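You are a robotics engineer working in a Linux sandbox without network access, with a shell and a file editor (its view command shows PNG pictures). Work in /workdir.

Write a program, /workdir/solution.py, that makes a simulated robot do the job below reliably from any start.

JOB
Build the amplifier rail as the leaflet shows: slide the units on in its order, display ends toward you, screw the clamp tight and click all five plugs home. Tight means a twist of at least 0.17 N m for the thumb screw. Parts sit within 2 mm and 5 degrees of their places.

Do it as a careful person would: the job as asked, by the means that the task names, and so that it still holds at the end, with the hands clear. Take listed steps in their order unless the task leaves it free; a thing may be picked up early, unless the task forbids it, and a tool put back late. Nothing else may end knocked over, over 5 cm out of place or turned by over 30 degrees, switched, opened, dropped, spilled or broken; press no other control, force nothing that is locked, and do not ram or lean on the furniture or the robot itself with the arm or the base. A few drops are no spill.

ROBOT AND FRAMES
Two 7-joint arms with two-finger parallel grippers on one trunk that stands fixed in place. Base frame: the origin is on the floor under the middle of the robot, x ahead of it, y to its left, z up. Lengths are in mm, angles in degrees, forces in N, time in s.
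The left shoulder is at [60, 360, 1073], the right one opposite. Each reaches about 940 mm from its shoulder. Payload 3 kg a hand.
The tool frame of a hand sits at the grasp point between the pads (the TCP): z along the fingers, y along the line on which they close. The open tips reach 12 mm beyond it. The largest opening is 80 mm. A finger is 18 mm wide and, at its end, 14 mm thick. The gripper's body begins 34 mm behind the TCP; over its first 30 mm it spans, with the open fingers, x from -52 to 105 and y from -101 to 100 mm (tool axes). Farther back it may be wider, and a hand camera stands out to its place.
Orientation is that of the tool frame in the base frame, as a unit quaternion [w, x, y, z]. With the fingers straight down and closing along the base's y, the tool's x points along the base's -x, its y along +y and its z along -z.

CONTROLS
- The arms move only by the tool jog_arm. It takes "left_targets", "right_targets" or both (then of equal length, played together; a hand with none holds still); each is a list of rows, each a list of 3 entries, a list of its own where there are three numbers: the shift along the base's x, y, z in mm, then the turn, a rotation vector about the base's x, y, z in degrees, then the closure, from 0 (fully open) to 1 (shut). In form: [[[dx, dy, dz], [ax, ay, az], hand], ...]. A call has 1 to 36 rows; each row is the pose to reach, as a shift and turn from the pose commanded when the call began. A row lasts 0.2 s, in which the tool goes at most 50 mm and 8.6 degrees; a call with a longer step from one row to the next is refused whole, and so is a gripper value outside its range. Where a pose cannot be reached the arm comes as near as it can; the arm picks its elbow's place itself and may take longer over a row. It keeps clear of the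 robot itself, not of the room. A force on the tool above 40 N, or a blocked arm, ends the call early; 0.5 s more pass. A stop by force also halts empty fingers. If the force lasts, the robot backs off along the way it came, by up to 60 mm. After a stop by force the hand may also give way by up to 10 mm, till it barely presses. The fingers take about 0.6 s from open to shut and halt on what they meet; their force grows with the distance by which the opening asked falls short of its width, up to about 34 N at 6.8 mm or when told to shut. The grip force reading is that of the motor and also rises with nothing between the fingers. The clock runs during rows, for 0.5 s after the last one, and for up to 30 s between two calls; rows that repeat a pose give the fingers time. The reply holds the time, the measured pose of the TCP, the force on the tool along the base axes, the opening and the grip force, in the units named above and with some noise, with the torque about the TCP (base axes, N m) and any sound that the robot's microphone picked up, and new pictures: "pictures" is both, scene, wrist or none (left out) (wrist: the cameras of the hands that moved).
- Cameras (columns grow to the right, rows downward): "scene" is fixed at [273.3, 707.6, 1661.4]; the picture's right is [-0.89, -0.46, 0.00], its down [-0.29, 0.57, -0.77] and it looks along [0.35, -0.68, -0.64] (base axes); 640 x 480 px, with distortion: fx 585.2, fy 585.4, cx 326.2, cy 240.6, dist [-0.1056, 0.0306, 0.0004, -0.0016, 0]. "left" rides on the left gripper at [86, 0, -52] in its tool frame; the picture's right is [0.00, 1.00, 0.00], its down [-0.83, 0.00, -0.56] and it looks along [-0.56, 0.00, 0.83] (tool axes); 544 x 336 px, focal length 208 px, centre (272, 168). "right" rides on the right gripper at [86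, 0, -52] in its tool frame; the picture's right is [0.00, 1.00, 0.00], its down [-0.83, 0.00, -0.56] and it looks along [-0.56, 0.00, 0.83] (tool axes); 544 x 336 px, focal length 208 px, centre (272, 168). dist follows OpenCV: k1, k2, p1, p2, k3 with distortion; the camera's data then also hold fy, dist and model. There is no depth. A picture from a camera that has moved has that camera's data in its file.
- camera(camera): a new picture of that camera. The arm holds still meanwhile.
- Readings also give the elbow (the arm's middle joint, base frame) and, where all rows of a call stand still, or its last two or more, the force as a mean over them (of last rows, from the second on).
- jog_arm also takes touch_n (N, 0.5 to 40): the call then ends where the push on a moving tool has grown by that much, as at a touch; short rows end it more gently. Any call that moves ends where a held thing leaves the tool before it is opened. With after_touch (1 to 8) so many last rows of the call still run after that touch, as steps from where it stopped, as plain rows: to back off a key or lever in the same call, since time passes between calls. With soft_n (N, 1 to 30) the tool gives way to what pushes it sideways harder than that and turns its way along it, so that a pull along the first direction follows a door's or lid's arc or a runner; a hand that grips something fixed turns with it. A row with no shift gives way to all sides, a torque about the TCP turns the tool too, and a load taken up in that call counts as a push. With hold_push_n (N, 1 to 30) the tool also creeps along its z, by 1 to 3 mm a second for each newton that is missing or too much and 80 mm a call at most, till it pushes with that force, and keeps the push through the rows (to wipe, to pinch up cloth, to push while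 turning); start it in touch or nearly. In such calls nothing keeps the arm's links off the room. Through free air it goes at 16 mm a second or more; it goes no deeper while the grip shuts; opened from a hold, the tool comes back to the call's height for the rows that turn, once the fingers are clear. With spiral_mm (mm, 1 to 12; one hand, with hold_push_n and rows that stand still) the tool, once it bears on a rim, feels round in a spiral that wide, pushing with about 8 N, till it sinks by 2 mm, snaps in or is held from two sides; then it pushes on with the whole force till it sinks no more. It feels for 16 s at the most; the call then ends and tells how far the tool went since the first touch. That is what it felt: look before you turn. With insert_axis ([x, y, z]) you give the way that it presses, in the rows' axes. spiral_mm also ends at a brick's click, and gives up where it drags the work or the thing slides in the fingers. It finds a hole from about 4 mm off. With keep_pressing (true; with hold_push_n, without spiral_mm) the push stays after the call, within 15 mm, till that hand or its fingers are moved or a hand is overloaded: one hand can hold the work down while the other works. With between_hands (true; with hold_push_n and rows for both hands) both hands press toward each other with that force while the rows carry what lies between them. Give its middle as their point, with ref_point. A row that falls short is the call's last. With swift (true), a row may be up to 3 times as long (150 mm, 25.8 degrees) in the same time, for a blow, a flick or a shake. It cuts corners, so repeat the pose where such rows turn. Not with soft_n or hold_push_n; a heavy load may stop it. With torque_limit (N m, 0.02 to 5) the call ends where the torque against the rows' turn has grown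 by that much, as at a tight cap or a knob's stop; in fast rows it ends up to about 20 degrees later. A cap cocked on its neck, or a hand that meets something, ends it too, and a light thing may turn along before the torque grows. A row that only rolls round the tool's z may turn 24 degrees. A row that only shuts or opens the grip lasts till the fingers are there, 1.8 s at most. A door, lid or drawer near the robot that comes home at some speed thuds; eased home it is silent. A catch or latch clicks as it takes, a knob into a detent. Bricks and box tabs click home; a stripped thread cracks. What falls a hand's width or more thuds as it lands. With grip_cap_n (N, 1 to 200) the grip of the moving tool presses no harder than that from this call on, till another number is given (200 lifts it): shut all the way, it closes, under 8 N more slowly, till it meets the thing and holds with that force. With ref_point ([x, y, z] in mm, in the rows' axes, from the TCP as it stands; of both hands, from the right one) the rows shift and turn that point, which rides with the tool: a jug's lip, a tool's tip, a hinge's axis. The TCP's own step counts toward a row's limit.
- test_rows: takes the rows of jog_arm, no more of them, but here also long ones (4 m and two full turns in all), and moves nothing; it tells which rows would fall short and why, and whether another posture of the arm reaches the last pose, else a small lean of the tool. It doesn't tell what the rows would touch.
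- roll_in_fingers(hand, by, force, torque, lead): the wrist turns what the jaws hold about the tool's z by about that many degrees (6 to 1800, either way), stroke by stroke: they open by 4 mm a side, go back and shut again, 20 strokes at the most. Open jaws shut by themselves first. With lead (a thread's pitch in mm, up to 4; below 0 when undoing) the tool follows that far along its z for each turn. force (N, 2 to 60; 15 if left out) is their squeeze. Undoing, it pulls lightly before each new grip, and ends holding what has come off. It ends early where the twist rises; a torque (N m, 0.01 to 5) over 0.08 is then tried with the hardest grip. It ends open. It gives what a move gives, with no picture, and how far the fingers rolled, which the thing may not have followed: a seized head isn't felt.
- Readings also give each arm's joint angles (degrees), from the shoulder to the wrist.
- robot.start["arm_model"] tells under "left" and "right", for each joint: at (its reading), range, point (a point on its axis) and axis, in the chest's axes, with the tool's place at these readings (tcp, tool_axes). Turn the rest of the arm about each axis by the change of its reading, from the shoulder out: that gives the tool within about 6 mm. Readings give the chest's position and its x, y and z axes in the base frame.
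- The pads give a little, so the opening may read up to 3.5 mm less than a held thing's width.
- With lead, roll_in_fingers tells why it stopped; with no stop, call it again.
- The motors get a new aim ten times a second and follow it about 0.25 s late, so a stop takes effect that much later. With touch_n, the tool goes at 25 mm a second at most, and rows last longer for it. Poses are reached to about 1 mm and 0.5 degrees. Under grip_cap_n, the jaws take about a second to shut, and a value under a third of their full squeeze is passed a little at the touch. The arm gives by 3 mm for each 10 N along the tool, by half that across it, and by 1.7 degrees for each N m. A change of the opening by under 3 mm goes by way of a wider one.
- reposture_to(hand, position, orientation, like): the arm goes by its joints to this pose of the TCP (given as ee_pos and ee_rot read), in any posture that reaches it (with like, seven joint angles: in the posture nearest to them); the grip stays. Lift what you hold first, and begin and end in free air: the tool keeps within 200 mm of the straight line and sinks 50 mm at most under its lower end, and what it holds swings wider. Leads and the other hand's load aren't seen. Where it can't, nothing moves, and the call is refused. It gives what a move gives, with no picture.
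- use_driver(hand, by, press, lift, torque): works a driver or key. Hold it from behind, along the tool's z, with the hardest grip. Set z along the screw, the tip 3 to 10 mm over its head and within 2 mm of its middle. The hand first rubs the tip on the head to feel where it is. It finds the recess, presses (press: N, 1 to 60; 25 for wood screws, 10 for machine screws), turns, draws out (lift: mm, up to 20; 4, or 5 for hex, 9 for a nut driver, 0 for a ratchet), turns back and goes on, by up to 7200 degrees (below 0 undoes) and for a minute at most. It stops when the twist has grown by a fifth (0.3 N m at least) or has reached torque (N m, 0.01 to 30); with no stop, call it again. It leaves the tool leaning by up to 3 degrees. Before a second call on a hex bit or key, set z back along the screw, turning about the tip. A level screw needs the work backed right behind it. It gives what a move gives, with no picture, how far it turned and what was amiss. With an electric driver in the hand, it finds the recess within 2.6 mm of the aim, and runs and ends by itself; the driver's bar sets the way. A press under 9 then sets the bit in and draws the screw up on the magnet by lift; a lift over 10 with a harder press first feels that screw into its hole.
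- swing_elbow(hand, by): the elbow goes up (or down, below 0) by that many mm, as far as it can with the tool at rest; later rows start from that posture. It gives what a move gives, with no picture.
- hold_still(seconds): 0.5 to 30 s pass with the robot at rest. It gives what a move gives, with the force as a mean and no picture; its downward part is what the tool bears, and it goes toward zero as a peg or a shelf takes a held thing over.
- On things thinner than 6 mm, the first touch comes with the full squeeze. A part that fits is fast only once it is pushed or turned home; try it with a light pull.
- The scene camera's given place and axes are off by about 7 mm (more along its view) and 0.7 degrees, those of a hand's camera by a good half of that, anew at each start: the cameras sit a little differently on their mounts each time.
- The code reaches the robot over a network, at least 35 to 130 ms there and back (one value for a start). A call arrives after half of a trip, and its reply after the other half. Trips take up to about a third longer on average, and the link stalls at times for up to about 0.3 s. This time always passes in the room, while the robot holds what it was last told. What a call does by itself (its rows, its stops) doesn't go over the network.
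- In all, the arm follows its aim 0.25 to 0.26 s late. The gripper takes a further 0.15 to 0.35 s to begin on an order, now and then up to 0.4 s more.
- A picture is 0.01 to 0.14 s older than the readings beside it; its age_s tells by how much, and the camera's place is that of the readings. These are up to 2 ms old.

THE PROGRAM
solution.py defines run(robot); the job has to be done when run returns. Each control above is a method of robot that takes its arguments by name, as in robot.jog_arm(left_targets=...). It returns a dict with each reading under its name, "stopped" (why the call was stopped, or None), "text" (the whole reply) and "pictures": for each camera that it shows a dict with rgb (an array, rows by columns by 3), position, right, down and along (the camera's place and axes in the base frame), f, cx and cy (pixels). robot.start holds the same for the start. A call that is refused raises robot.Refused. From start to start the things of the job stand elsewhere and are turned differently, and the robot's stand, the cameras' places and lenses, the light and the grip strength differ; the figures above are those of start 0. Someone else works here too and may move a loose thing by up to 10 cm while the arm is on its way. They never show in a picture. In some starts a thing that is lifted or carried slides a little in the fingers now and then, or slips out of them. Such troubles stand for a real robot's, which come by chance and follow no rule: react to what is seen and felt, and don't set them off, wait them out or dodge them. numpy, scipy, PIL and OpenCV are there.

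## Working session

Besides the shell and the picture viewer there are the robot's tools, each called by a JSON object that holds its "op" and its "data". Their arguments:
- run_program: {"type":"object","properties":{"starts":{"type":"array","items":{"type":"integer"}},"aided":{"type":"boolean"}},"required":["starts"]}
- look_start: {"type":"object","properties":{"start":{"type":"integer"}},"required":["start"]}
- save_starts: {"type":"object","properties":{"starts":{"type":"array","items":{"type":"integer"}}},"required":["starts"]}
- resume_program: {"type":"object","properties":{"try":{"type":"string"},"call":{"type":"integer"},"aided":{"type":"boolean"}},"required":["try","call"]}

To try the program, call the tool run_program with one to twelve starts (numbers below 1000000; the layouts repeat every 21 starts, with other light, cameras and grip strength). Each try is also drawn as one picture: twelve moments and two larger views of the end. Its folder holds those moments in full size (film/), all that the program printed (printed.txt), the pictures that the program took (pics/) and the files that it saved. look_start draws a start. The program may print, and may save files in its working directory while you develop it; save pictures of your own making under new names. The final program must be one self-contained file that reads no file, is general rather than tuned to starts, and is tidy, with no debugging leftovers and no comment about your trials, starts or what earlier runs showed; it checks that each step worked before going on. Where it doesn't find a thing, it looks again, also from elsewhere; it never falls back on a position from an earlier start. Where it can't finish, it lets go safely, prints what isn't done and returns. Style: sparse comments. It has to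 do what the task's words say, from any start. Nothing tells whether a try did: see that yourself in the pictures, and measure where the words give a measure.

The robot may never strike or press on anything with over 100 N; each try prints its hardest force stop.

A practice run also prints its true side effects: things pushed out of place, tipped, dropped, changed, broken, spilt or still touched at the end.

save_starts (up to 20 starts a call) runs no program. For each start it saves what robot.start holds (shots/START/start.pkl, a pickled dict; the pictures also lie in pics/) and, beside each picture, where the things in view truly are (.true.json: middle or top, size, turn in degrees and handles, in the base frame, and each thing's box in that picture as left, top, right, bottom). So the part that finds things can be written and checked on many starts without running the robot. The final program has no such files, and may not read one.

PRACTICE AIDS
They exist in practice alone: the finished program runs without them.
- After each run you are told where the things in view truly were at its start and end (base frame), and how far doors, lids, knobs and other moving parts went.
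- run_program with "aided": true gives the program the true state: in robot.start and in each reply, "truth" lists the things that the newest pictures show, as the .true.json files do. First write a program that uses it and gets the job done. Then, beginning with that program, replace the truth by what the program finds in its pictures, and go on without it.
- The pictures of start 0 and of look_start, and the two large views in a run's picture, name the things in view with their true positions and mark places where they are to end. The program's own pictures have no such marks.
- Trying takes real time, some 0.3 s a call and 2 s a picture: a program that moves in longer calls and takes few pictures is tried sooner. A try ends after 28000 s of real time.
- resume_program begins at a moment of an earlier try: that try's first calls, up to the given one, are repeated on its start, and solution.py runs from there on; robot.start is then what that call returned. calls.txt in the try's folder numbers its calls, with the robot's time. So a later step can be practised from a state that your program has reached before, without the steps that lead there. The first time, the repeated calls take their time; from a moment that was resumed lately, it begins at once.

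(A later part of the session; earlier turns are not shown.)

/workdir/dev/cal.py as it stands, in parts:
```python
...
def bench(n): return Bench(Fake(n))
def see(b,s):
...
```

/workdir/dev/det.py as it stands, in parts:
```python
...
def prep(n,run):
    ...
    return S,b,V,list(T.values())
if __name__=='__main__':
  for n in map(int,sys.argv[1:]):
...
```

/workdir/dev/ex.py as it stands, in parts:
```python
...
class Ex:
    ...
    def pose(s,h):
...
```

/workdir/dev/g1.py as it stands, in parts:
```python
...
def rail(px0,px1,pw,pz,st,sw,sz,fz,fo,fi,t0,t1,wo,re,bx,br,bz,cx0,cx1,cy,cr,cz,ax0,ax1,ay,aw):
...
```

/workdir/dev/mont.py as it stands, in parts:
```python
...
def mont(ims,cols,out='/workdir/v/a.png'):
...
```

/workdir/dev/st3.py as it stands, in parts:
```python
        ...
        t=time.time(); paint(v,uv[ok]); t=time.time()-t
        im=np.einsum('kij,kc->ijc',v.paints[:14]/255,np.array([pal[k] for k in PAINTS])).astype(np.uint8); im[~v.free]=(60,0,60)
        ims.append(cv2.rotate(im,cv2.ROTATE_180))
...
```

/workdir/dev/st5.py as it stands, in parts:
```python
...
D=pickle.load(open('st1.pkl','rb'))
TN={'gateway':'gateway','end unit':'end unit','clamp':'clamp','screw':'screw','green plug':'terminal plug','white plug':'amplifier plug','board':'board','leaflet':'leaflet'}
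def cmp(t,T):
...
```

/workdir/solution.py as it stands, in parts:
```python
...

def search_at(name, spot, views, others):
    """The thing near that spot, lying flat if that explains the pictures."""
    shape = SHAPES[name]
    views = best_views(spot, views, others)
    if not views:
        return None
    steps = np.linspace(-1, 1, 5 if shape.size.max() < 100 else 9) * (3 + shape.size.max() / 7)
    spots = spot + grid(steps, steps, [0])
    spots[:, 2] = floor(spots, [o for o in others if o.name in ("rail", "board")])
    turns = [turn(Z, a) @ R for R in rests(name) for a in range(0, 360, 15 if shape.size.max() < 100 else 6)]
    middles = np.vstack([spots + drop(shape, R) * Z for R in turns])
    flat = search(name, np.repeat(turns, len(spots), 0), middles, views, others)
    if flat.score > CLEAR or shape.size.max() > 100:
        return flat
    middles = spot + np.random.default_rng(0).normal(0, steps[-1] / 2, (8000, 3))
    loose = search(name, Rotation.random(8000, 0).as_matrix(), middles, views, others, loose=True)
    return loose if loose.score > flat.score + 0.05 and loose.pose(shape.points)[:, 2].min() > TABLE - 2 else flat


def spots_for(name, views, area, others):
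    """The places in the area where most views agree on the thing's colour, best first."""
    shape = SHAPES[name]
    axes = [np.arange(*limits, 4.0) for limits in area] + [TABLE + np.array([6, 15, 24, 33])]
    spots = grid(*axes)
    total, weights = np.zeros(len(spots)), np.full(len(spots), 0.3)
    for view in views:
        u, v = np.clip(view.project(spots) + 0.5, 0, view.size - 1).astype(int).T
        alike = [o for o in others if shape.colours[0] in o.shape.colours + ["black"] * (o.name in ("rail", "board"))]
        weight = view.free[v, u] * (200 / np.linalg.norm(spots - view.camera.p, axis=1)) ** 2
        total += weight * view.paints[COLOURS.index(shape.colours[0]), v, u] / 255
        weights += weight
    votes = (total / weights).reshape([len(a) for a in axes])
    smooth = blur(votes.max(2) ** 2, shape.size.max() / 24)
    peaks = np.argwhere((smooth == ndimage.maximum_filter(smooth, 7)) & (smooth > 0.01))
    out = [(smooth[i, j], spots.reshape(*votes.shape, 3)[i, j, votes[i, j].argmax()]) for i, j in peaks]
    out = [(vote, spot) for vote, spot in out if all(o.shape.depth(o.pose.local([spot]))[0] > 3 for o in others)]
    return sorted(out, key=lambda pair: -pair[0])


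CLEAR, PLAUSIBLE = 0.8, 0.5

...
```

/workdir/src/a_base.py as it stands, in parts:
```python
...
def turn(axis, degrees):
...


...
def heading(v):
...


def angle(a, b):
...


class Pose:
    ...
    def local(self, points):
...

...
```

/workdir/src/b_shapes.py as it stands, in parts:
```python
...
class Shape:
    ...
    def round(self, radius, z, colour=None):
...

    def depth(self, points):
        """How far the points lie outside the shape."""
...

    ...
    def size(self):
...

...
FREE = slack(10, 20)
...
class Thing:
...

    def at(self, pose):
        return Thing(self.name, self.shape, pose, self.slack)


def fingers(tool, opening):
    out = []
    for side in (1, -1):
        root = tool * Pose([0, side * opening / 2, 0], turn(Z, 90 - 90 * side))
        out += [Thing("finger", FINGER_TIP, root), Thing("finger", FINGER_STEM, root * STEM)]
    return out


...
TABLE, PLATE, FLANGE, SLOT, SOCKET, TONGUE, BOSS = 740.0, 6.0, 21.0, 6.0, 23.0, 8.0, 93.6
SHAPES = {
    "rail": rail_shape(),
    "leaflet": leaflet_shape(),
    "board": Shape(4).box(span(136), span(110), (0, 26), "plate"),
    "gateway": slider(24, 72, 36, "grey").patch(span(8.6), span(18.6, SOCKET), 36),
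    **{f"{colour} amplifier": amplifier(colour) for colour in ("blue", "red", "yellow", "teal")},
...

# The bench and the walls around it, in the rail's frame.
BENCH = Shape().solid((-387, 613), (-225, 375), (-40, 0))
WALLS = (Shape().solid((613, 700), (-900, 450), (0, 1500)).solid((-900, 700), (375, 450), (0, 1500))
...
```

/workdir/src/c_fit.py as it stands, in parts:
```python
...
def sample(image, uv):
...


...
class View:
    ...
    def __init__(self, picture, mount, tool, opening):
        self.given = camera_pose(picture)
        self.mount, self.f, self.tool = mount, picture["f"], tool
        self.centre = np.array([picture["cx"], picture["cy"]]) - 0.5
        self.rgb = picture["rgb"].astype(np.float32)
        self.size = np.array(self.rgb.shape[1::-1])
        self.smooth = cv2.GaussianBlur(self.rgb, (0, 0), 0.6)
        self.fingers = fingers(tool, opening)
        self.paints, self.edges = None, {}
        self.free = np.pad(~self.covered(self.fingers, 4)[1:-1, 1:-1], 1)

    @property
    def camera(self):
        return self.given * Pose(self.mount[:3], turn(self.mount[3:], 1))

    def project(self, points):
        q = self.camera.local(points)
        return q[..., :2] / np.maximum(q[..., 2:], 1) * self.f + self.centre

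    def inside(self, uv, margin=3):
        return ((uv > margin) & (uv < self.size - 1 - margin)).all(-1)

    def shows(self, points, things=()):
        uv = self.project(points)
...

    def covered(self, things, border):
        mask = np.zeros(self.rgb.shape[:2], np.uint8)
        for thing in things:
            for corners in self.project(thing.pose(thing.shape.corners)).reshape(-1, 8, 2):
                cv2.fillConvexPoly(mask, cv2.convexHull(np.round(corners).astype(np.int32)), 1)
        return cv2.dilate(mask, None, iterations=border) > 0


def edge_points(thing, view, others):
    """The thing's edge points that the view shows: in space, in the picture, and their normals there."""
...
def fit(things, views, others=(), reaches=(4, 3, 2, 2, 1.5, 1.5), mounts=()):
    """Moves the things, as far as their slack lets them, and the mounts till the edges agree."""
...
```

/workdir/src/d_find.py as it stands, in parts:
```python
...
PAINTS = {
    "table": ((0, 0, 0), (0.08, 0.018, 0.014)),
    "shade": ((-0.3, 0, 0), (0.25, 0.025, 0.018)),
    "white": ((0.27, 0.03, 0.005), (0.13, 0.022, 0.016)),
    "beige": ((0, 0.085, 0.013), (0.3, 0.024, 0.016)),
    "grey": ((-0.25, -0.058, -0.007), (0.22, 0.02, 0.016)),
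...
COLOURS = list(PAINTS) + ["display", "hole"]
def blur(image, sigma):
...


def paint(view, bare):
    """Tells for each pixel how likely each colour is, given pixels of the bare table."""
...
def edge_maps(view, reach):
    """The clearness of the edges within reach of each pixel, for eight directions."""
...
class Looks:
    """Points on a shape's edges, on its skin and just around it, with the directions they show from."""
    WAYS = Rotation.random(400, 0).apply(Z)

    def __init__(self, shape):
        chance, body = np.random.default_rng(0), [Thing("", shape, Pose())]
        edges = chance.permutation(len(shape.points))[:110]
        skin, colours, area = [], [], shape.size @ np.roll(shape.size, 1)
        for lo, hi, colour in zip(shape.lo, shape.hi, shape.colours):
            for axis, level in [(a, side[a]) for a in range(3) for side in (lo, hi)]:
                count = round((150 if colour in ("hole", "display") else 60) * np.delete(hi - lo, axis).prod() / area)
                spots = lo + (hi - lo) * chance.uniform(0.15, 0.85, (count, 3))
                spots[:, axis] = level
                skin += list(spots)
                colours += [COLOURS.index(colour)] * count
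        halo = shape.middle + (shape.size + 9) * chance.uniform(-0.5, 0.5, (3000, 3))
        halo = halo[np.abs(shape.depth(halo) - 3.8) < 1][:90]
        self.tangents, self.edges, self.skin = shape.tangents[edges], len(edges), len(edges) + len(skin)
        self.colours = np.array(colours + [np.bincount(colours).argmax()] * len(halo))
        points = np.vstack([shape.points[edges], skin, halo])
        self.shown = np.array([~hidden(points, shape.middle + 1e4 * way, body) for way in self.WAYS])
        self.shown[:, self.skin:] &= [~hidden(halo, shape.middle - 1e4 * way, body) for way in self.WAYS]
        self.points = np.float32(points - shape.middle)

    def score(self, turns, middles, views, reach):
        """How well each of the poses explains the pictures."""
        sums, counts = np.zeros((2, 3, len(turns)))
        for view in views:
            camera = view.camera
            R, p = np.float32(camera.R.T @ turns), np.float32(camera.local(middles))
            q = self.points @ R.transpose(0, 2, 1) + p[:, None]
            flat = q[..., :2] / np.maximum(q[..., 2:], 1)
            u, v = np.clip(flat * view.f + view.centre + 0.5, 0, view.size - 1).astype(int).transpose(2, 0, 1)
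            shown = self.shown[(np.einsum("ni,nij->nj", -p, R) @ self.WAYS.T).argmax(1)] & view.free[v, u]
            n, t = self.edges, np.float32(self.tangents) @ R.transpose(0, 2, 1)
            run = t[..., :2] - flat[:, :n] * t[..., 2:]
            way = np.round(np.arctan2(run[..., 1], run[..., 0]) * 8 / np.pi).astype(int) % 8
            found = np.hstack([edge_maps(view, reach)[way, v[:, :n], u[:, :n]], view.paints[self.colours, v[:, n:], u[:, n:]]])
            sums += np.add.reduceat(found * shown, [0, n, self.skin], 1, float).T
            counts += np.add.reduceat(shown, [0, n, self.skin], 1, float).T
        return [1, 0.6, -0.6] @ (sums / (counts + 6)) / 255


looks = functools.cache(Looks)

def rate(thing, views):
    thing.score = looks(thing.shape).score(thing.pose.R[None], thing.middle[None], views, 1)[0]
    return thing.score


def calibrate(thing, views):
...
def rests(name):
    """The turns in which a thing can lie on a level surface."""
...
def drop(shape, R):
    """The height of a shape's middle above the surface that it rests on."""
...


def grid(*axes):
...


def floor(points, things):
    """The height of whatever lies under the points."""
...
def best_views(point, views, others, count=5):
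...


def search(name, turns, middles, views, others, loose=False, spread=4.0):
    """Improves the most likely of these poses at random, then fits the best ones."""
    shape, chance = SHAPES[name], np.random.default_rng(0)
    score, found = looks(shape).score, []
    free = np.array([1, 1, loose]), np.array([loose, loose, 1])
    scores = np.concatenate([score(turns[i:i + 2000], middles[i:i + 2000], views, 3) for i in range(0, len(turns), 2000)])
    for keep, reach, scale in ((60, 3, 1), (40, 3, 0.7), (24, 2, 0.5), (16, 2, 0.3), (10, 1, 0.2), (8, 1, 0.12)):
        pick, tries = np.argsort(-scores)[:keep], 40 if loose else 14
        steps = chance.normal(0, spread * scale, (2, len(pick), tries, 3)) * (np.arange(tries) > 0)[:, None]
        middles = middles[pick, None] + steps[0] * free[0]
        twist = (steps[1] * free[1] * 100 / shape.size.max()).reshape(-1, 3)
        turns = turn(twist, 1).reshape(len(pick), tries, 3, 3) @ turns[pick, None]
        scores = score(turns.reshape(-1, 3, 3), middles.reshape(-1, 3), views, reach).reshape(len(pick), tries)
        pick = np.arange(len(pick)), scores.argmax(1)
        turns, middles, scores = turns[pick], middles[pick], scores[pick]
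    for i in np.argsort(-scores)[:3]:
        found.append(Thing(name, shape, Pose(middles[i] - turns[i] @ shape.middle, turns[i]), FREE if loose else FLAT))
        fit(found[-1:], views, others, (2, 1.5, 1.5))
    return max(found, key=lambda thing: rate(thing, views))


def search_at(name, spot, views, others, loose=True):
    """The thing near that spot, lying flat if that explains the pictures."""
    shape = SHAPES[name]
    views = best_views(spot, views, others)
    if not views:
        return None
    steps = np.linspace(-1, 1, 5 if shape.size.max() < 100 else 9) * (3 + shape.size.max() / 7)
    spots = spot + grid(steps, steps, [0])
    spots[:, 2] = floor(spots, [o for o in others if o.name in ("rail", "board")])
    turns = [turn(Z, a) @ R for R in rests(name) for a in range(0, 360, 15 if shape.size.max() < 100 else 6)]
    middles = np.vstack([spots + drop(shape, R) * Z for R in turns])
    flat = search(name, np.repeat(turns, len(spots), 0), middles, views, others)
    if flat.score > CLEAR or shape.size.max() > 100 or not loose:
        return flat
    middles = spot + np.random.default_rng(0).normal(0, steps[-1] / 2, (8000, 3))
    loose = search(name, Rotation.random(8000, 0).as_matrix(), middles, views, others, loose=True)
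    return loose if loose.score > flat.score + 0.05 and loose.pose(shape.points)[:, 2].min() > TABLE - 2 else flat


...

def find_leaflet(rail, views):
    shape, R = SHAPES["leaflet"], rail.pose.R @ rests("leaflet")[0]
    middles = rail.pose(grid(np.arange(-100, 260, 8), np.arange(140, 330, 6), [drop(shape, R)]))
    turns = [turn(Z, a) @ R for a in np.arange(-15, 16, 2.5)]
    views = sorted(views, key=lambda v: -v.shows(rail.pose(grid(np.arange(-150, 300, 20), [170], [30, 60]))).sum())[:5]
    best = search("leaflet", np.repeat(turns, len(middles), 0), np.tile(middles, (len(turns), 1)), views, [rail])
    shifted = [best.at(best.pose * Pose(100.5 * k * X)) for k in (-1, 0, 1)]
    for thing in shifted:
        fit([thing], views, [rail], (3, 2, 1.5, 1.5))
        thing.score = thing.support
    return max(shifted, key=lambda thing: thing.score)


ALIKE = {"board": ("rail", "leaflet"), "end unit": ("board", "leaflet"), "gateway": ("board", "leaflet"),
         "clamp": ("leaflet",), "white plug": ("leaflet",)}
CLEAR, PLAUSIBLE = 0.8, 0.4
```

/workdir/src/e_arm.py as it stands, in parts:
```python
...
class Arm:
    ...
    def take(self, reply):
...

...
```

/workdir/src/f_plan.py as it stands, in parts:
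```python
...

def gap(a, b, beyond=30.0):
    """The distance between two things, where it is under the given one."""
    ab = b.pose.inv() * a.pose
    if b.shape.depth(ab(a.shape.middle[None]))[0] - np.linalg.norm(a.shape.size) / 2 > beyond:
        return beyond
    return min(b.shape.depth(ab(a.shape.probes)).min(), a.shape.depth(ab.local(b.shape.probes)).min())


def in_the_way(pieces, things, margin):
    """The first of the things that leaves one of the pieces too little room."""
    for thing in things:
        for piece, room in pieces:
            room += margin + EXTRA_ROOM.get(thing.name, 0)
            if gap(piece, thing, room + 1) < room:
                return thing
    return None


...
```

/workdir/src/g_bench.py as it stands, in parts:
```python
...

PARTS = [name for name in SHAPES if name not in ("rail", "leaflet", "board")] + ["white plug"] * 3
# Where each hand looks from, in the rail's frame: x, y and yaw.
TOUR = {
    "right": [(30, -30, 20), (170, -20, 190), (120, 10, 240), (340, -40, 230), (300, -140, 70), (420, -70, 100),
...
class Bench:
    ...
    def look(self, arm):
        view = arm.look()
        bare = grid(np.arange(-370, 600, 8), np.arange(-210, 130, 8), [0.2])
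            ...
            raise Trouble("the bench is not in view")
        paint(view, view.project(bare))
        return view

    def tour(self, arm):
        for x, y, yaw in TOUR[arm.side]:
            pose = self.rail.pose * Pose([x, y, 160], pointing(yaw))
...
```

```bash
cd /workdir; python - <<'E'
s=open('src/d_find.py').read()
a=s.index('    def score(self'); b=s.index('looks = functools')
s=s[:a]+'''    def score(self, turns, middles, views, reach, every=1):
        """How well each of the poses explains the pictures."""
        sums, counts = np.zeros((2, 3, len(turns)))
        n, skin = -(-self.edges // every), -(-self.skin // every)
        points, tangents, colours = self.points[::every].T, self.tangents[::every].T, self.colours[::every][n:]
        for view in views:
            camera, (width, height) = view.camera, view.size
            R, p = np.float32(camera.R.T @ turns), np.float32(camera.local(middles))
            (x, y, z), (dx, dy, dz) = ((R.transpose(1, 0, 2).reshape(-1, 3) @ a).reshape(3, len(R), -1) for a in (points, tangents))
            z = np.maximum(z + p[:, 2:], 1)
            x, y = (x + p[:, :1]) / z, (y + p[:, 1:2]) / z
            u, v = (np.clip(a * view.f + c + 0.5, 0, top - 1).astype(np.int32) for a, c, top in zip((x, y), view.centre.tolist(), view.size.tolist()))
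            pixel = v * width + u
            shown = self.shown[(np.einsum("ni,nij->nj", -p, R) @ self.WAYS.T).argmax(1), ::every] & view.free.take(pixel)
            way = np.rint(np.arctan2(dy - y[:, :n] * dz, dx - x[:, :n] * dz) * (8 / np.pi)).astype(np.int32) & 7
            found = np.hstack([edge_maps(view, reach).take(way * width * height + pixel[:, :n]),
                               view.paints.take(colours * width * height + pixel[:, n:])])
            sums += np.add.reduceat(found * shown, [0, n, skin], 1, np.int32).T
            counts += np.add.reduceat(shown, [0, n, skin], 1, np.int32).T
        return [1, 0.6, -0.6] @ (sums / (counts + 6 / every)) / 255


'''+s[b:]
s=s.replace("WAYS = Rotation.random(400, 0).apply(Z)","WAYS = np.float32(Rotation.random(400, 0).apply(Z))")
s=s.replace("self.tangents, self.edges, self.skin = shape.tangents[edges],","self.tangents, self.edges, self.skin = np.float32(shape.tangents[edges]),")
s=s.replace("self.colours = np.array(colours + [np.bincount(colours).argmax()] * len(halo))","self.colours = np.int32([0] * len(edges) + colours + [COLOURS.index(shape.colours[0])] * len(halo))")
s=s.replace("score(turns[i:i + 2000], middles[i:i + 2000], views, 3) for i in range(0, len(turns), 2000)])","score(turns[i:i + 800], middles[i:i + 800], views, 3, 2) for i in range(0, len(turns), 800)])")
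a=s.index('def search_at('); b=s.index('def find_leaflet')
s=s[:a]+'''def search_at(name, spot, views, others):
    """The thing whose coloured body is near that spot, lying flat unless a tilt explains the pictures better."""
    shape, small = SHAPES[name], name in PARTS
    views = best_views(spot, views, others)
    if not views:
        return None
    steps = np.linspace(-1, 1, 5 if small else 9) * (3 + (shape.hi[0] - shape.lo[0]).max() / 7)
    spots, body = spot + grid(steps, steps, [0]), (shape.lo[0] + shape.hi[0]) / 2 - shape.middle
    spots[:, 2] = floor(spots, [o for o in others if o.name in ("rail", "board")])
    turns = [turn(Z, a) @ R for R in rests(name) for a in range(0, 360, 15 if small else 6)]
    middles = np.vstack([spots - R @ body * [1, 1, 0] + drop(shape, R) * Z for R in turns])
    flat = search(name, np.repeat(turns, len(spots), 0), middles, views, others)
    near = [o for o in others if small and gap(flat, o) < 10]
    if not near:
        return flat
    turns = Rotation.random(12000, 0).as_matrix()
    middles = spot + np.random.default_rng(0).normal(0, steps[-1] / 2, (len(turns), 3)) - turns @ body
    tilted = search(name, turns, middles, views, others, loose=True)
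    sunk = [min([gap(thing, o) for o in near] + [thing.pose(shape.points)[:, 2].min() - TABLE]) < -2 for thing in (flat, tilted)]
    return tilted if tilted.quality - 0.3 * sunk[1] > flat.quality - 0.3 * sunk[0] + 0.08 else flat


def spots_for(name, views, area, others):
    """The places in the area where most views agree on the thing's colour, best first."""
    shape = SHAPES[name]
    axes = [np.arange(*limits, 4.0) for limits in area] + [TABLE + np.array([6, 15, 24, 33, 48])]
    spots = grid(*axes)
    total, weights = np.zeros(len(spots)), np.full(len(spots), 0.3)
    for view in views:
        u, v = np.clip(view.project(spots) + 0.5, 0, view.size - 1).astype(int).T
        alike = view.covered([o for o in others if o.name in ALIKE.get(name, ())], 2)
        likely = view.paints[COLOURS.index(shape.colours[0])] * (view.on_bench & ~alike)
        weight = view.free[v, u] * (200 / np.linalg.norm(spots - view.camera.p, axis=1)) ** 2
        total += weight * likely[v, u] / 255
        weights += weight
    votes = (total / weights).reshape([len(a) for a in axes])
    smooth = blur(votes.max(2) ** 2, (shape.hi[0] - shape.lo[0]).max() / 24)
    peaks = sorted(np.argwhere((smooth == ndimage.maximum_filter(smooth, 7)) & (smooth > 0.01)), key=lambda ij: -smooth[tuple(ij)])
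    spots = [spots.reshape(*votes.shape, 3)[i, j, votes[i, j].argmax()] for i, j in peaks]
    return [spot for spot in spots if all(o.shape.depth(o.pose.local([spot]))[0] > 1 for o in others)]


def find(name, views, area, others):
    best = None
    for spot in spots_for(name, views, area, others)[:4]:
        thing = search_at(name, spot, views, others)
        if thing and all(gap(thing, o) > -5 for o in others) and thing.quality > (best.quality if best else PLAUSIBLE):
            best = thing
            if best.quality > CLEAR:
                break
    return best


'''+s[b:]
s=s.replace("CLEAR, PLAUSIBLE = 0.8, 0.4","CLEAR, PLAUSIBLE = 1.0, 0.7")
s=s.replace("return max(found, key=lambda thing: rate(thing, views))","return max(found, key=lambda thing: thing.quality)")
s=s.replace("        fit(found[-1:], views, others, (2, 1.5, 1.5))\n","        fit(found[-1:], views, others, (2, 1.5, 1.5))\n        rate(found[-1], views)\n")
s=s.replace('''    return thing.score

''','''    return thing.quality

''')
s=s.replace('''        thing.score = thing.support
    return max(shifted, key=lambda thing: thing.score)''','''    return max(shifted, key=lambda thing: thing.support)''')
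open('src/d_find.py','w').write(s)

s=open('src/f_plan.py').read()
a=s.index('def gap('); b=s.index('def in_the_way')
g=s[a:b]; s=s[:a]+s[b:]
open('src/f_plan.py','w').write(s)
s=open('src/b_shapes.py').read()
s=s.replace('def fingers(tool',g+'def fingers(tool')
s=s.replace('''    def at(self, pose):''','''    @property
    def quality(self):
        return self.score + self.support

    def at(self, pose):''')
s=s.replace('''
# The bench and''','''PARTS = [name for name in SHAPES if name not in ("rail", "leaflet", "board")] + ["white plug"] * 3

# The bench and''')
open('src/b_shapes.py','w').write(s)
s=open('src/c_fit.py').read()
s=s.replace("self.paints, self.edges = None, {}","self.paints, self.on_bench, self.edges = None, True, {}")
s=s.replace('''    def covered(self, things, border):''','''    def ground(self):
        """Where each pixel's ray meets the height of the bench."""
        camera, uv = self.camera, np.dstack(np.meshgrid(*map(np.arange, self.size)))
        ray = np.dstack([(uv - self.centre) / self.f, np.ones(uv.shape[:2])]) @ camera.R.T
        return camera.p + ray * (TABLE - camera.p[2]) / np.minimum(ray[..., 2:], -0.02)

    def covered(self, things, border):''')
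open('src/c_fit.py','w').write(s)
s=open('src/g_bench.py').read()
s=s.replace('''PARTS = [name for name in SHAPES if name not in ("rail", "leaflet", "board")] + ["white plug"] * 3
''','')
s=s.replace('''        paint(view, view.project(bare))
''','''        paint(view, view.project(bare))
        if self.rail:
            ground = self.rail.pose.local(view.ground())
            view.on_bench = ((ground > BENCH.lo + 6) & (ground < BENCH.hi - 6))[..., :2].all(2)
''')
open('src/g_bench.py','w').write(s)
s=open('dev/det.py').read()
s=s[:s.index("if __name__")]+'''def wrong(t,T):
    from st5 import TN
    key=TN.get(t.name,'rail amplifier'); C=[q for q in T if key in q['name']]
    q=min(C,key=lambda q:np.linalg.norm(t.middle-q['centre']))
    dy=(heading(t.pose.R[:,0])-q['yaw']+180)%360-180
    if 'amplifier' not in t.name and t.name!='gateway': dy=(dy+90)%180-90
    return np.linalg.norm(t.middle-q['centre'])>2.5 or abs(angle(t.pose.R[:,2],Z)-q['tilt'])>4 or (q['tilt']<5 and abs(dy)>3)
def short(t,T):
    return '%s%s%.2f'%(t.name[:3],'~' if t.slack is FREE else ' ',t.quality)+(' WRONG[%s]'%cmp(t,T) if wrong(t,T) else '')
if __name__=='__main__':
  for n in map(int,sys.argv[1:]):
    S,b,V,T=prep(n,23 if n==3 else 24 if n<11 else 25); t0=time.time(); rail=b.rail
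    L=find_leaflet(rail,V); q=[q for q in T if 'leaflet' in q['name']][0]
    out=['%d leaf %.2f %s %.1f'%(n,L.support,(L.pose.p+98*turn(Z,q['yaw'])@Y-q['centre'])[:2].round(),heading(L.pose.R[:,0])-q['yaw'])]
    others=[rail,L]; c=rail.pose(BENCH.corners); area=np.c_[c.min(0)+15,c.max(0)-15][:2]
    for name in ['board']+PARTS:
        t=find(name,V,area,others)
        if t: others.append(t); out.append(short(t,T))
        else: out.append(name+' MISSING')
    print(' | '.join(out),'%.0fs'%(time.time()-t0)); out=[]; t0=time.time(); b.fittings=others[:3]; b.loose=others[3:]
    for tag in dict.fromkeys(s['name'] for s in S if s['name'].startswith('close')):
        c=np.array(eval(tag[tag.index('['):])); t=min(b.loose,key=lambda t:np.linalg.norm(t.middle-c))
        if np.linalg.norm(t.middle-c)>30: continue
        C=[see(b,s) for s in S if s['name']==tag]
        r=search_at(t.name,t.pose((t.shape.lo[0]+t.shape.hi[0])/2),C,[o for o in others if o is not t])
        out.append(short(r,T) if r else t.name+' NONE')
    print('   close:',' | '.join(out),'%.0fs'%(time.time()-t0),flush=True)
'''
open('dev/det.py','w').write(s)
E
cd dev; export OMP_NUM_THREADS=1 OPENBLAS_NUM_THREADS=1; time (python det.py 1 3 4 5 > /tmp/a.txt 2>&1 & python det.py 6 8 9 10 > /tmp/b.txt 2>&1; wait); cat /tmp/a.txt /tmp/b.txt | sed 's/  */ /g'
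```

```text
1 leaf 0.41 [-5. -0.] 0.1 | boa 1.35 | gat 1.04 | blu 1.41 | red 1.31 | yel 1.34 | tea 1.36 | end 1.40 | cla 1.23 | scr 1.25 | gre 1.27 | whi 1.03 | whi 1.13 | whi 1.02 | whi 1.03 23s
 close: whi 1.17 | scr 1.09 | gre 1.44 | whi 0.88 | whi 0.79 | whi 0.95 | gat 0.59 9s
3 leaf 0.47 [-4. 2.] -0.5 | boa 1.35 | gat 0.99 | blu 1.51 | red 1.46 | yel 1.52 | tea 1.46 | end 1.34 | clamp MISSING | scr 1.15 | gre 1.29 | whi 1.17 | whi 1.08 | whi 1.24 | whi 1.24 31s
 close: gre 1.19 | scr~1.34 | whi 1.03 | white plug NONE | whi 1.09 | end 1.31 | gat 0.98 5s
4 leaf 0.31 [ 2. -1.] 1.7 | boa 1.49 | gat 1.07 | blu 1.58 | red 1.50 | yel 1.52 | tea 1.46 | end 1.10 WRONG[d [-0.6 0.7 0. ] yaw 129/129 tilt 180/0] | clamp MISSING | scr 1.20 | gre 1.31 | whi 1.13 | whi 1.07 | whi 1.25 | whi 1.13 22s
 close: gre 1.33 | scr 1.09 | whi~1.34 WRONG[d [-7.8 4.1 2.7] yaw 35/33 tilt 109/0] | whi 1.11 | gat 0.89 | whi 1.24 | whi 1.04 | end 1.09 10s
5 leaf 0.47 [-4. 1.] -0.1 | boa 1.49 | gat 0.92 | blu 1.53 | red 1.53 | yel 1.44 | tea 1.43 | end 1.14 | cla 1.43 | scr 1.13 | gre~1.21 | whi 1.23 | whi 1.25 | whi 1.10 | whi 1.07 25s
 close: whi 1.27 | whi 1.07 | whi 1.26 | whi 1.14 | gre~1.23 | scr~1.01 | end 1.01 | gat 1.03 10s
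6 leaf 0.47 [-3. 2.] -0.1 | boa 1.44 | gat 0.96 | blu 1.43 | red 1.45 | yel 1.46 | tea 1.40 | end 1.21 | clamp MISSING | scr 1.20 | gre 1.31 | whi 1.06 | whi 1.21 | whi 1.06 | whi 0.98 30s
 close: whi 1.30 | whi 0.82 WRONG[d [-0.4 -0.3 -0. ] yaw 164/160 tilt 0/0] | gre 1.20 | whi 1.12 | scr 0.74 | whi 1.33 | gat 0.58 10s
8 leaf 0.45 [-4. 1.] 0.4 | boa 1.38 | gat 1.06 | blu 1.52 | red 1.40 | yel 1.45 | tea 1.38 | end 1.53 | cla 1.39 | scr 1.14 | gre 1.22 | whi 1.17 | whi 1.09 | whi 1.02 | whi 1.03 20s
 close: whi 0.93 | whi 1.03 | scr 1.18 | gre 1.24 | gat 0.74 | whi 0.99 | whi 0.75 WRONG[d [-0.8 3.3 0. ] yaw -165/15 tilt 0/0] | end 1.43 6s
9 leaf 0.47 [-3. 1.] 0.4 | boa 1.45 | gat 1.15 | blu 1.56 | red 1.48 | yel 1.58 | tea 1.62 | end 1.42 | clamp MISSING | scr~1.19 | gre 1.38 | whi 1.09 | whi 1.17 | whi 1.16 | whi 1.16 22s
 close: gre 1.32 | whi 1.20 | gat 0.93 | white plug NONE | scr~1.28 | end~0.97 WRONG[d [ 3.2 0.4 -0.4] yaw -37/143 tilt 9/0] | whi 1.24 9s
10 leaf 0.44 [-4. 1.] 0.3 | boa 1.30 | gat 1.00 | blu 1.48 | red 1.30 | yel 1.47 | tea 1.25 | end 1.35 | cla 1.34 | scr 1.26 | gre 1.23 | whi 1.32 | whi 1.06 | whi 1.40 | whi~1.05 27s
 close: scr 0.92 | whi 1.14 | whi 0.86 | gre 1.25 | whi 1.19 | whi~1.12 | gat 0.76 | cla 1.27 | end 1.16 11s
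real	2m46.419s
user	5m20.418s
sys	0m3.713s
```

```bash
cd /workdir/dev; cat > dbg.py <<'E'
from det import *
pal=dict(table=(120,120,120),shade=(90,90,90),white=(255,255,255),beige=(120,200,255),grey=(255,0,255),steel=(255,200,150),plate=(90,40,40),black=(0,0,0),blue=(255,0,0),red=(0,0,255),yellow=(0,255,255),teal=(160,160,0),green=(0,255,0),orange=(0,120,255))
def pm(v):
    im=np.einsum('kij,kc->ijc',v.paints[:14]/255,np.array([pal[k] for k in PAINTS])).astype(np.uint8); im[~v.free]//=3; return im
def tile(v,c,things=(),others=(),mm=55,size=250):
    uv=v.project(c); h=int(mm*208/np.linalg.norm(v.camera.p-c)); out=[]
    for k,src in enumerate((v.rgb[...,::-1].astype(np.uint8),pm(v))):
        im=cv2.resize(cv2.getRectSubPix(src,(2*h+1,2*h+1),tuple(uv)),(size,size),interpolation=cv2.INTER_CUBIC)
        for t in things if k==0 else ():
            for p in edge_points(t,v,list(others))[1]: cv2.circle(im,tuple(np.round(((p-uv+h+.5)*size/(2*h+1)-.5)*16).astype(int)),10,(255,0,255),-1,cv2.LINE_AA,4)
        out.append(cv2.rotate(im,cv2.ROTATE_180))
    return np.hstack(out)
if __name__=='__main__':
  ims=[]
  for n,key,name,k in ((1,'gateway','gateway',0),(4,'amplifier plug','white plug',0),(8,'amplifier plug','white plug',3),(9,'end unit','end unit',0),(9,'amplifier plug','white plug',1),(6,'screw','screw',0)):
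    S,b,V,T=prep(n,24); tag=[t for t in dict.fromkeys(s['name'] for s in S) if key in t][k]; c=np.array(eval(tag[tag.index('['):]))
    C=[see(b,s) for s in S if s['name']==tag]; r=search_at(name,c,C,[b.rail])
    print(n,tag,r and short(r,T),r and (round(r.score,2),round(r.support,2)))
    ims+=[tile(v,c,[r] if r else []) for v in C]
  for n in (3,4,6):
    S,b,V,T=prep(n,23 if n==3 else 24); c=np.array([q['centre'] for q in T if 'clamp' in q['name']][0]); cc=b.rail.pose(BENCH.corners); area=np.c_[cc.min(0)+15,cc.max(0)-15][:2]
    r=search_at('clamp',c,V,[b.rail]); print(n,c,short(r,T),np.round(spots_for('clamp',V,area,[b.rail])[:7]).tolist())
    ims+=[tile(v,c,[r]) for v in best_views(c,V,[],1)]
  mont(ims,3)
E
python dbg.py
```

```text
1 close gateway unit [569.0, -199.0, 758.0] gat 0.57 (np.float64(0.28), np.float64(0.29))
4 close amplifier plug [806.0, 18.0, 752.0] whi 0.97 (np.float64(0.41), np.float64(0.57))
8 close amplifier plug [664.0, -268.0, 752.0] whi 0.70 WRONG[d [-8.   5.7 -3. ] yaw -74/15 tilt 90/0] (np.float64(0.46), np.float64(0.25))
9 close end unit [646.0, -310.0, 758.0] end 1.04 (np.float64(0.5), np.float64(0.54))
9 close amplifier plug [739.0, -93.0, 745.0] whi 1.01 (np.float64(0.44), np.float64(0.57))
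6 close thumb screw [760.0, -162.0, 755.0] scr 0.59 WRONG[d [-18.2  14.6  -0.2] yaw 7/147 tilt 79/78] (np.float64(0.41), np.float64(0.18))
3 [ 579. -313.  750.] cla 1.12 [[717.0, 258.0, 746.0], [581.0, 254.0, 746.0], [641.0, 254.0, 746.0], [841.0, 258.0, 746.0], [865.0, -114.0, 788.0], [581.0, -322.0, 746.0], [929.0, 258.0, 755.0]]
4 [ 606. -429.  750.] cla 1.29 [[769.0, 309.0, 746.0], [613.0, 305.0, 746.0], [565.0, 309.0, 746.0], [717.0, 305.0, 746.0], [689.0, 297.0, 746.0], [605.0, -439.0, 746.0], [969.0, 305.0, 755.0]]
6 [ 562. -391.  750.] cla 1.20 [[725.0, 307.0, 746.0], [577.0, 303.0, 746.0], [629.0, 295.0, 755.0], [921.0, 303.0, 746.0], [577.0, -393.0, 755.0], [881.0, -97.0, 788.0], [909.0, 67.0, 755.0]]
```

View /workdir/v/a.png

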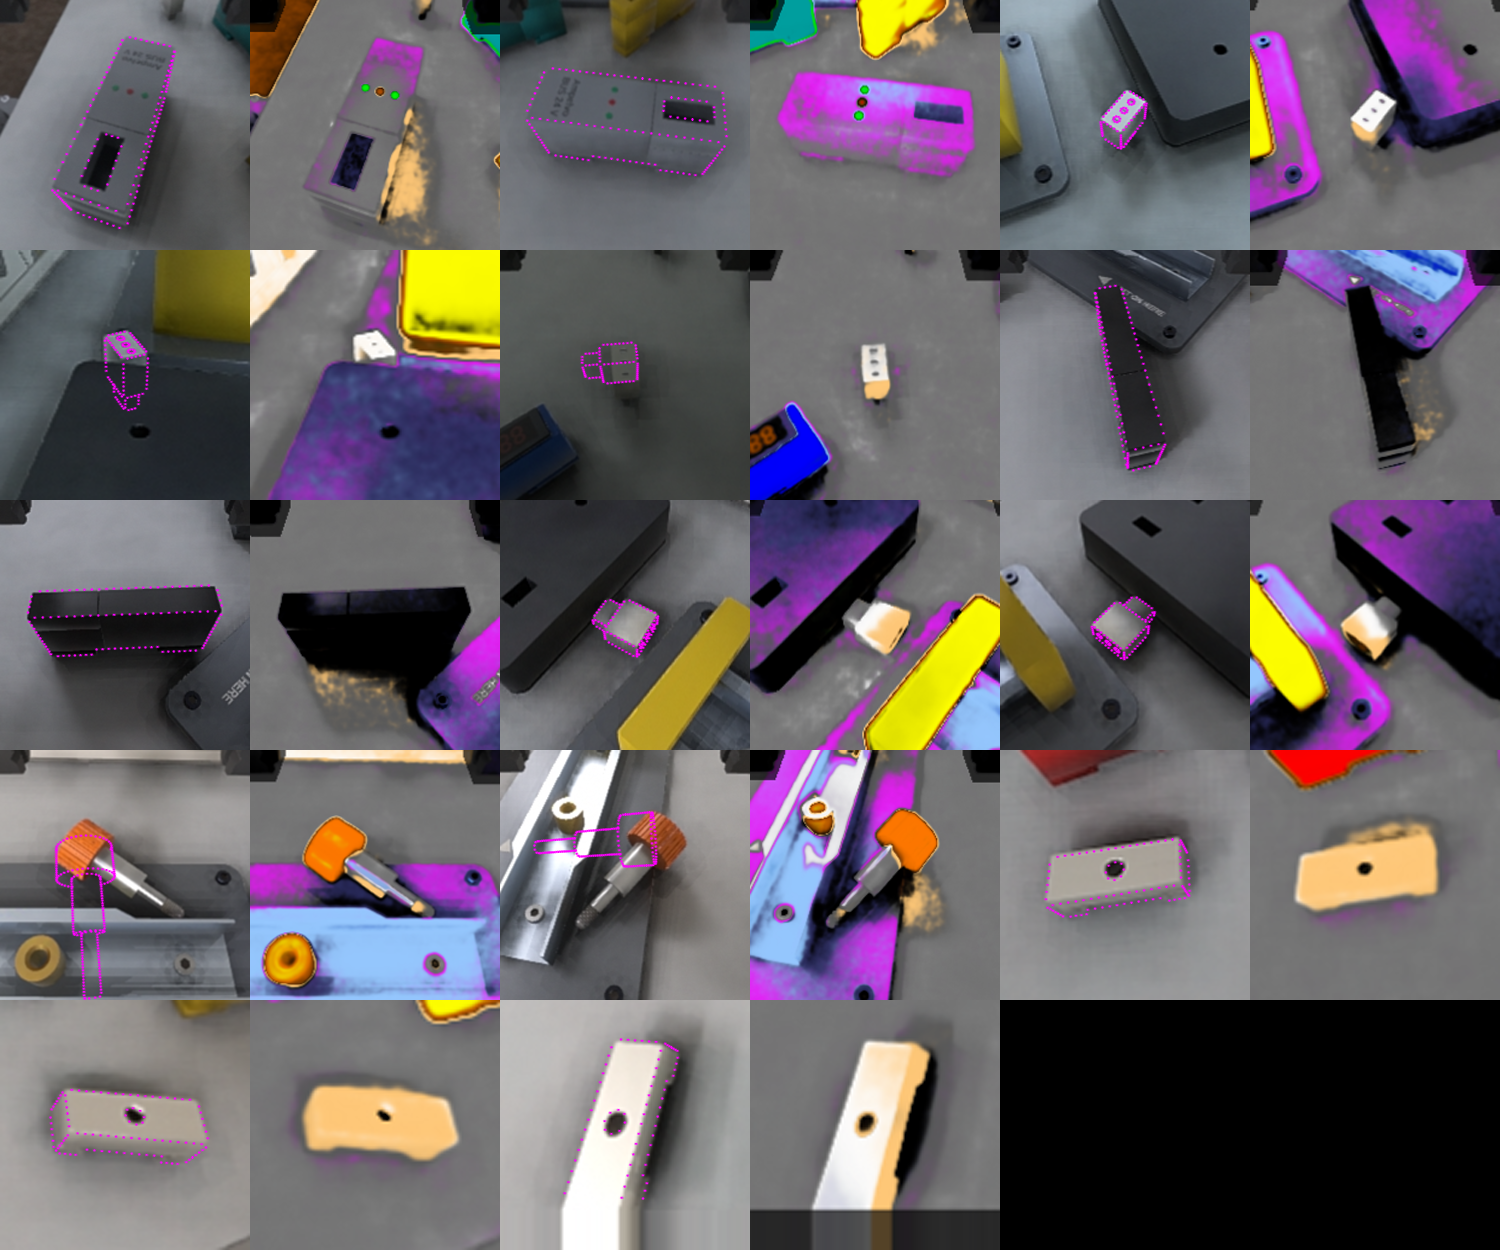

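```bash
cd /workdir/dev; cat > t2.py <<'E'
from det import *
ims=[]
def seam(t,views):
    out=[]
    for y in (11,-11):
        s=0
        for v in views:
            pts=np.vstack([grid(np.linspace(-4.5,4.5,7),[0],[36]),grid([-6.1,6.1],[0],np.linspace(20,34,5))])
            ok=v.shows(t.pose(pts+[0,y,.1]),[t]); d=np.linalg.norm(v.camera.p-t.middle)/v.f
            if not ok.any(): continue
            ys=y+np.arange(-1,1.1,.25)
            prof=lambda off: np.array([np.log(sample(v.smooth,v.project(t.pose(pts[ok]+[0,a+off,0]))).mean(1)+4).mean() for a in ys])
            s+=ok.sum()/12*(np.minimum(prof(2*d),prof(-2*d))-prof(0)).max()
        out.append(s)
    return np.round(out,3)
for n in (1,3,4,5,6,8,9,10):
    S,b,V,T=prep(n,23 if n==3 else 24); q=[q for q in T if 'end unit' in q['name']][0]
    t=Thing('end unit',SHAPES['end unit'],Pose([*q['centre'][:2],740],turn(Z,q['yaw']))); bv=best_views(t.middle,V,[]); fit([t],bv)
    C=[see(b,s) for s in S if 'close end unit' in s['name']]
    noise=[np.median(np.linalg.norm(v.smooth[:,2:]-v.smooth[:,:-2],axis=2))/2 for v in (V[0],V[-1])]
    print(n,seam(t,bv),[seam(t,[v]) for v in C],'noise',np.round(noise,2),'mean',round(V[0].rgb.mean()))
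    if n in (3,4,9):
        g=grid(np.arange(420,-280,-1.5),np.arange(-440,680,1.5),[0])[:,[1,0,2]]; P=b.rail.pose(g); acc=np.zeros((len(g),3)); w=np.zeros(len(g))+1e-9
        for v in V:
            k=v.shows(P)*(200/np.linalg.norm(P-v.camera.p,axis=1))**12; acc+=k[:,None]*sample(v.rgb,v.project(P)); w+=k
        im=(acc/w[:,None]).reshape(-1,len(np.arange(-440,680,1.5)),3)[...,::-1].astype(np.uint8).copy()
        cv2.rectangle(im,(int((440-387)/1.5),int((420-375)/1.5)),(int((440+613)/1.5),int((420+225)/1.5)),(0,255,0),1); ims.append(im)
mont(ims,2)
E
python t2.py
```

```text
1 [ 0.024 -0.032] [] noise [0.77 1.03] mean 125
3 [ 0.112 -0.081] [array([ 0.041, -0.01 ]), array([0.007, 0.   ])] noise [0.9  0.94] mean 146
4 [0.121 0.026] [array([-0.01 , -0.002]), array([-0.009,  0.005])] noise [0.95 0.99] mean 122
5 [-0.083 -0.039] [array([0.011, 0.005]), array([-0.008, -0.003])] noise [0.82 0.89] mean 129
6 [-0.204 -0.066] [] noise [0.84 1.1 ] mean 142
8 [ 0.082 -0.069] [array([ 0.043, -0.012]), array([ 0.032, -0.002])] noise [0.63 0.98] mean 59
9 [-0.031 -0.076] [array([ 0.057, -0.004]), array([ 0.131, -0.003])] noise [0.74 0.91] mean 112
10 [-0.112 -0.093] [array([0.024, 0.003])] noise [0.83 1.04] mean 121
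```

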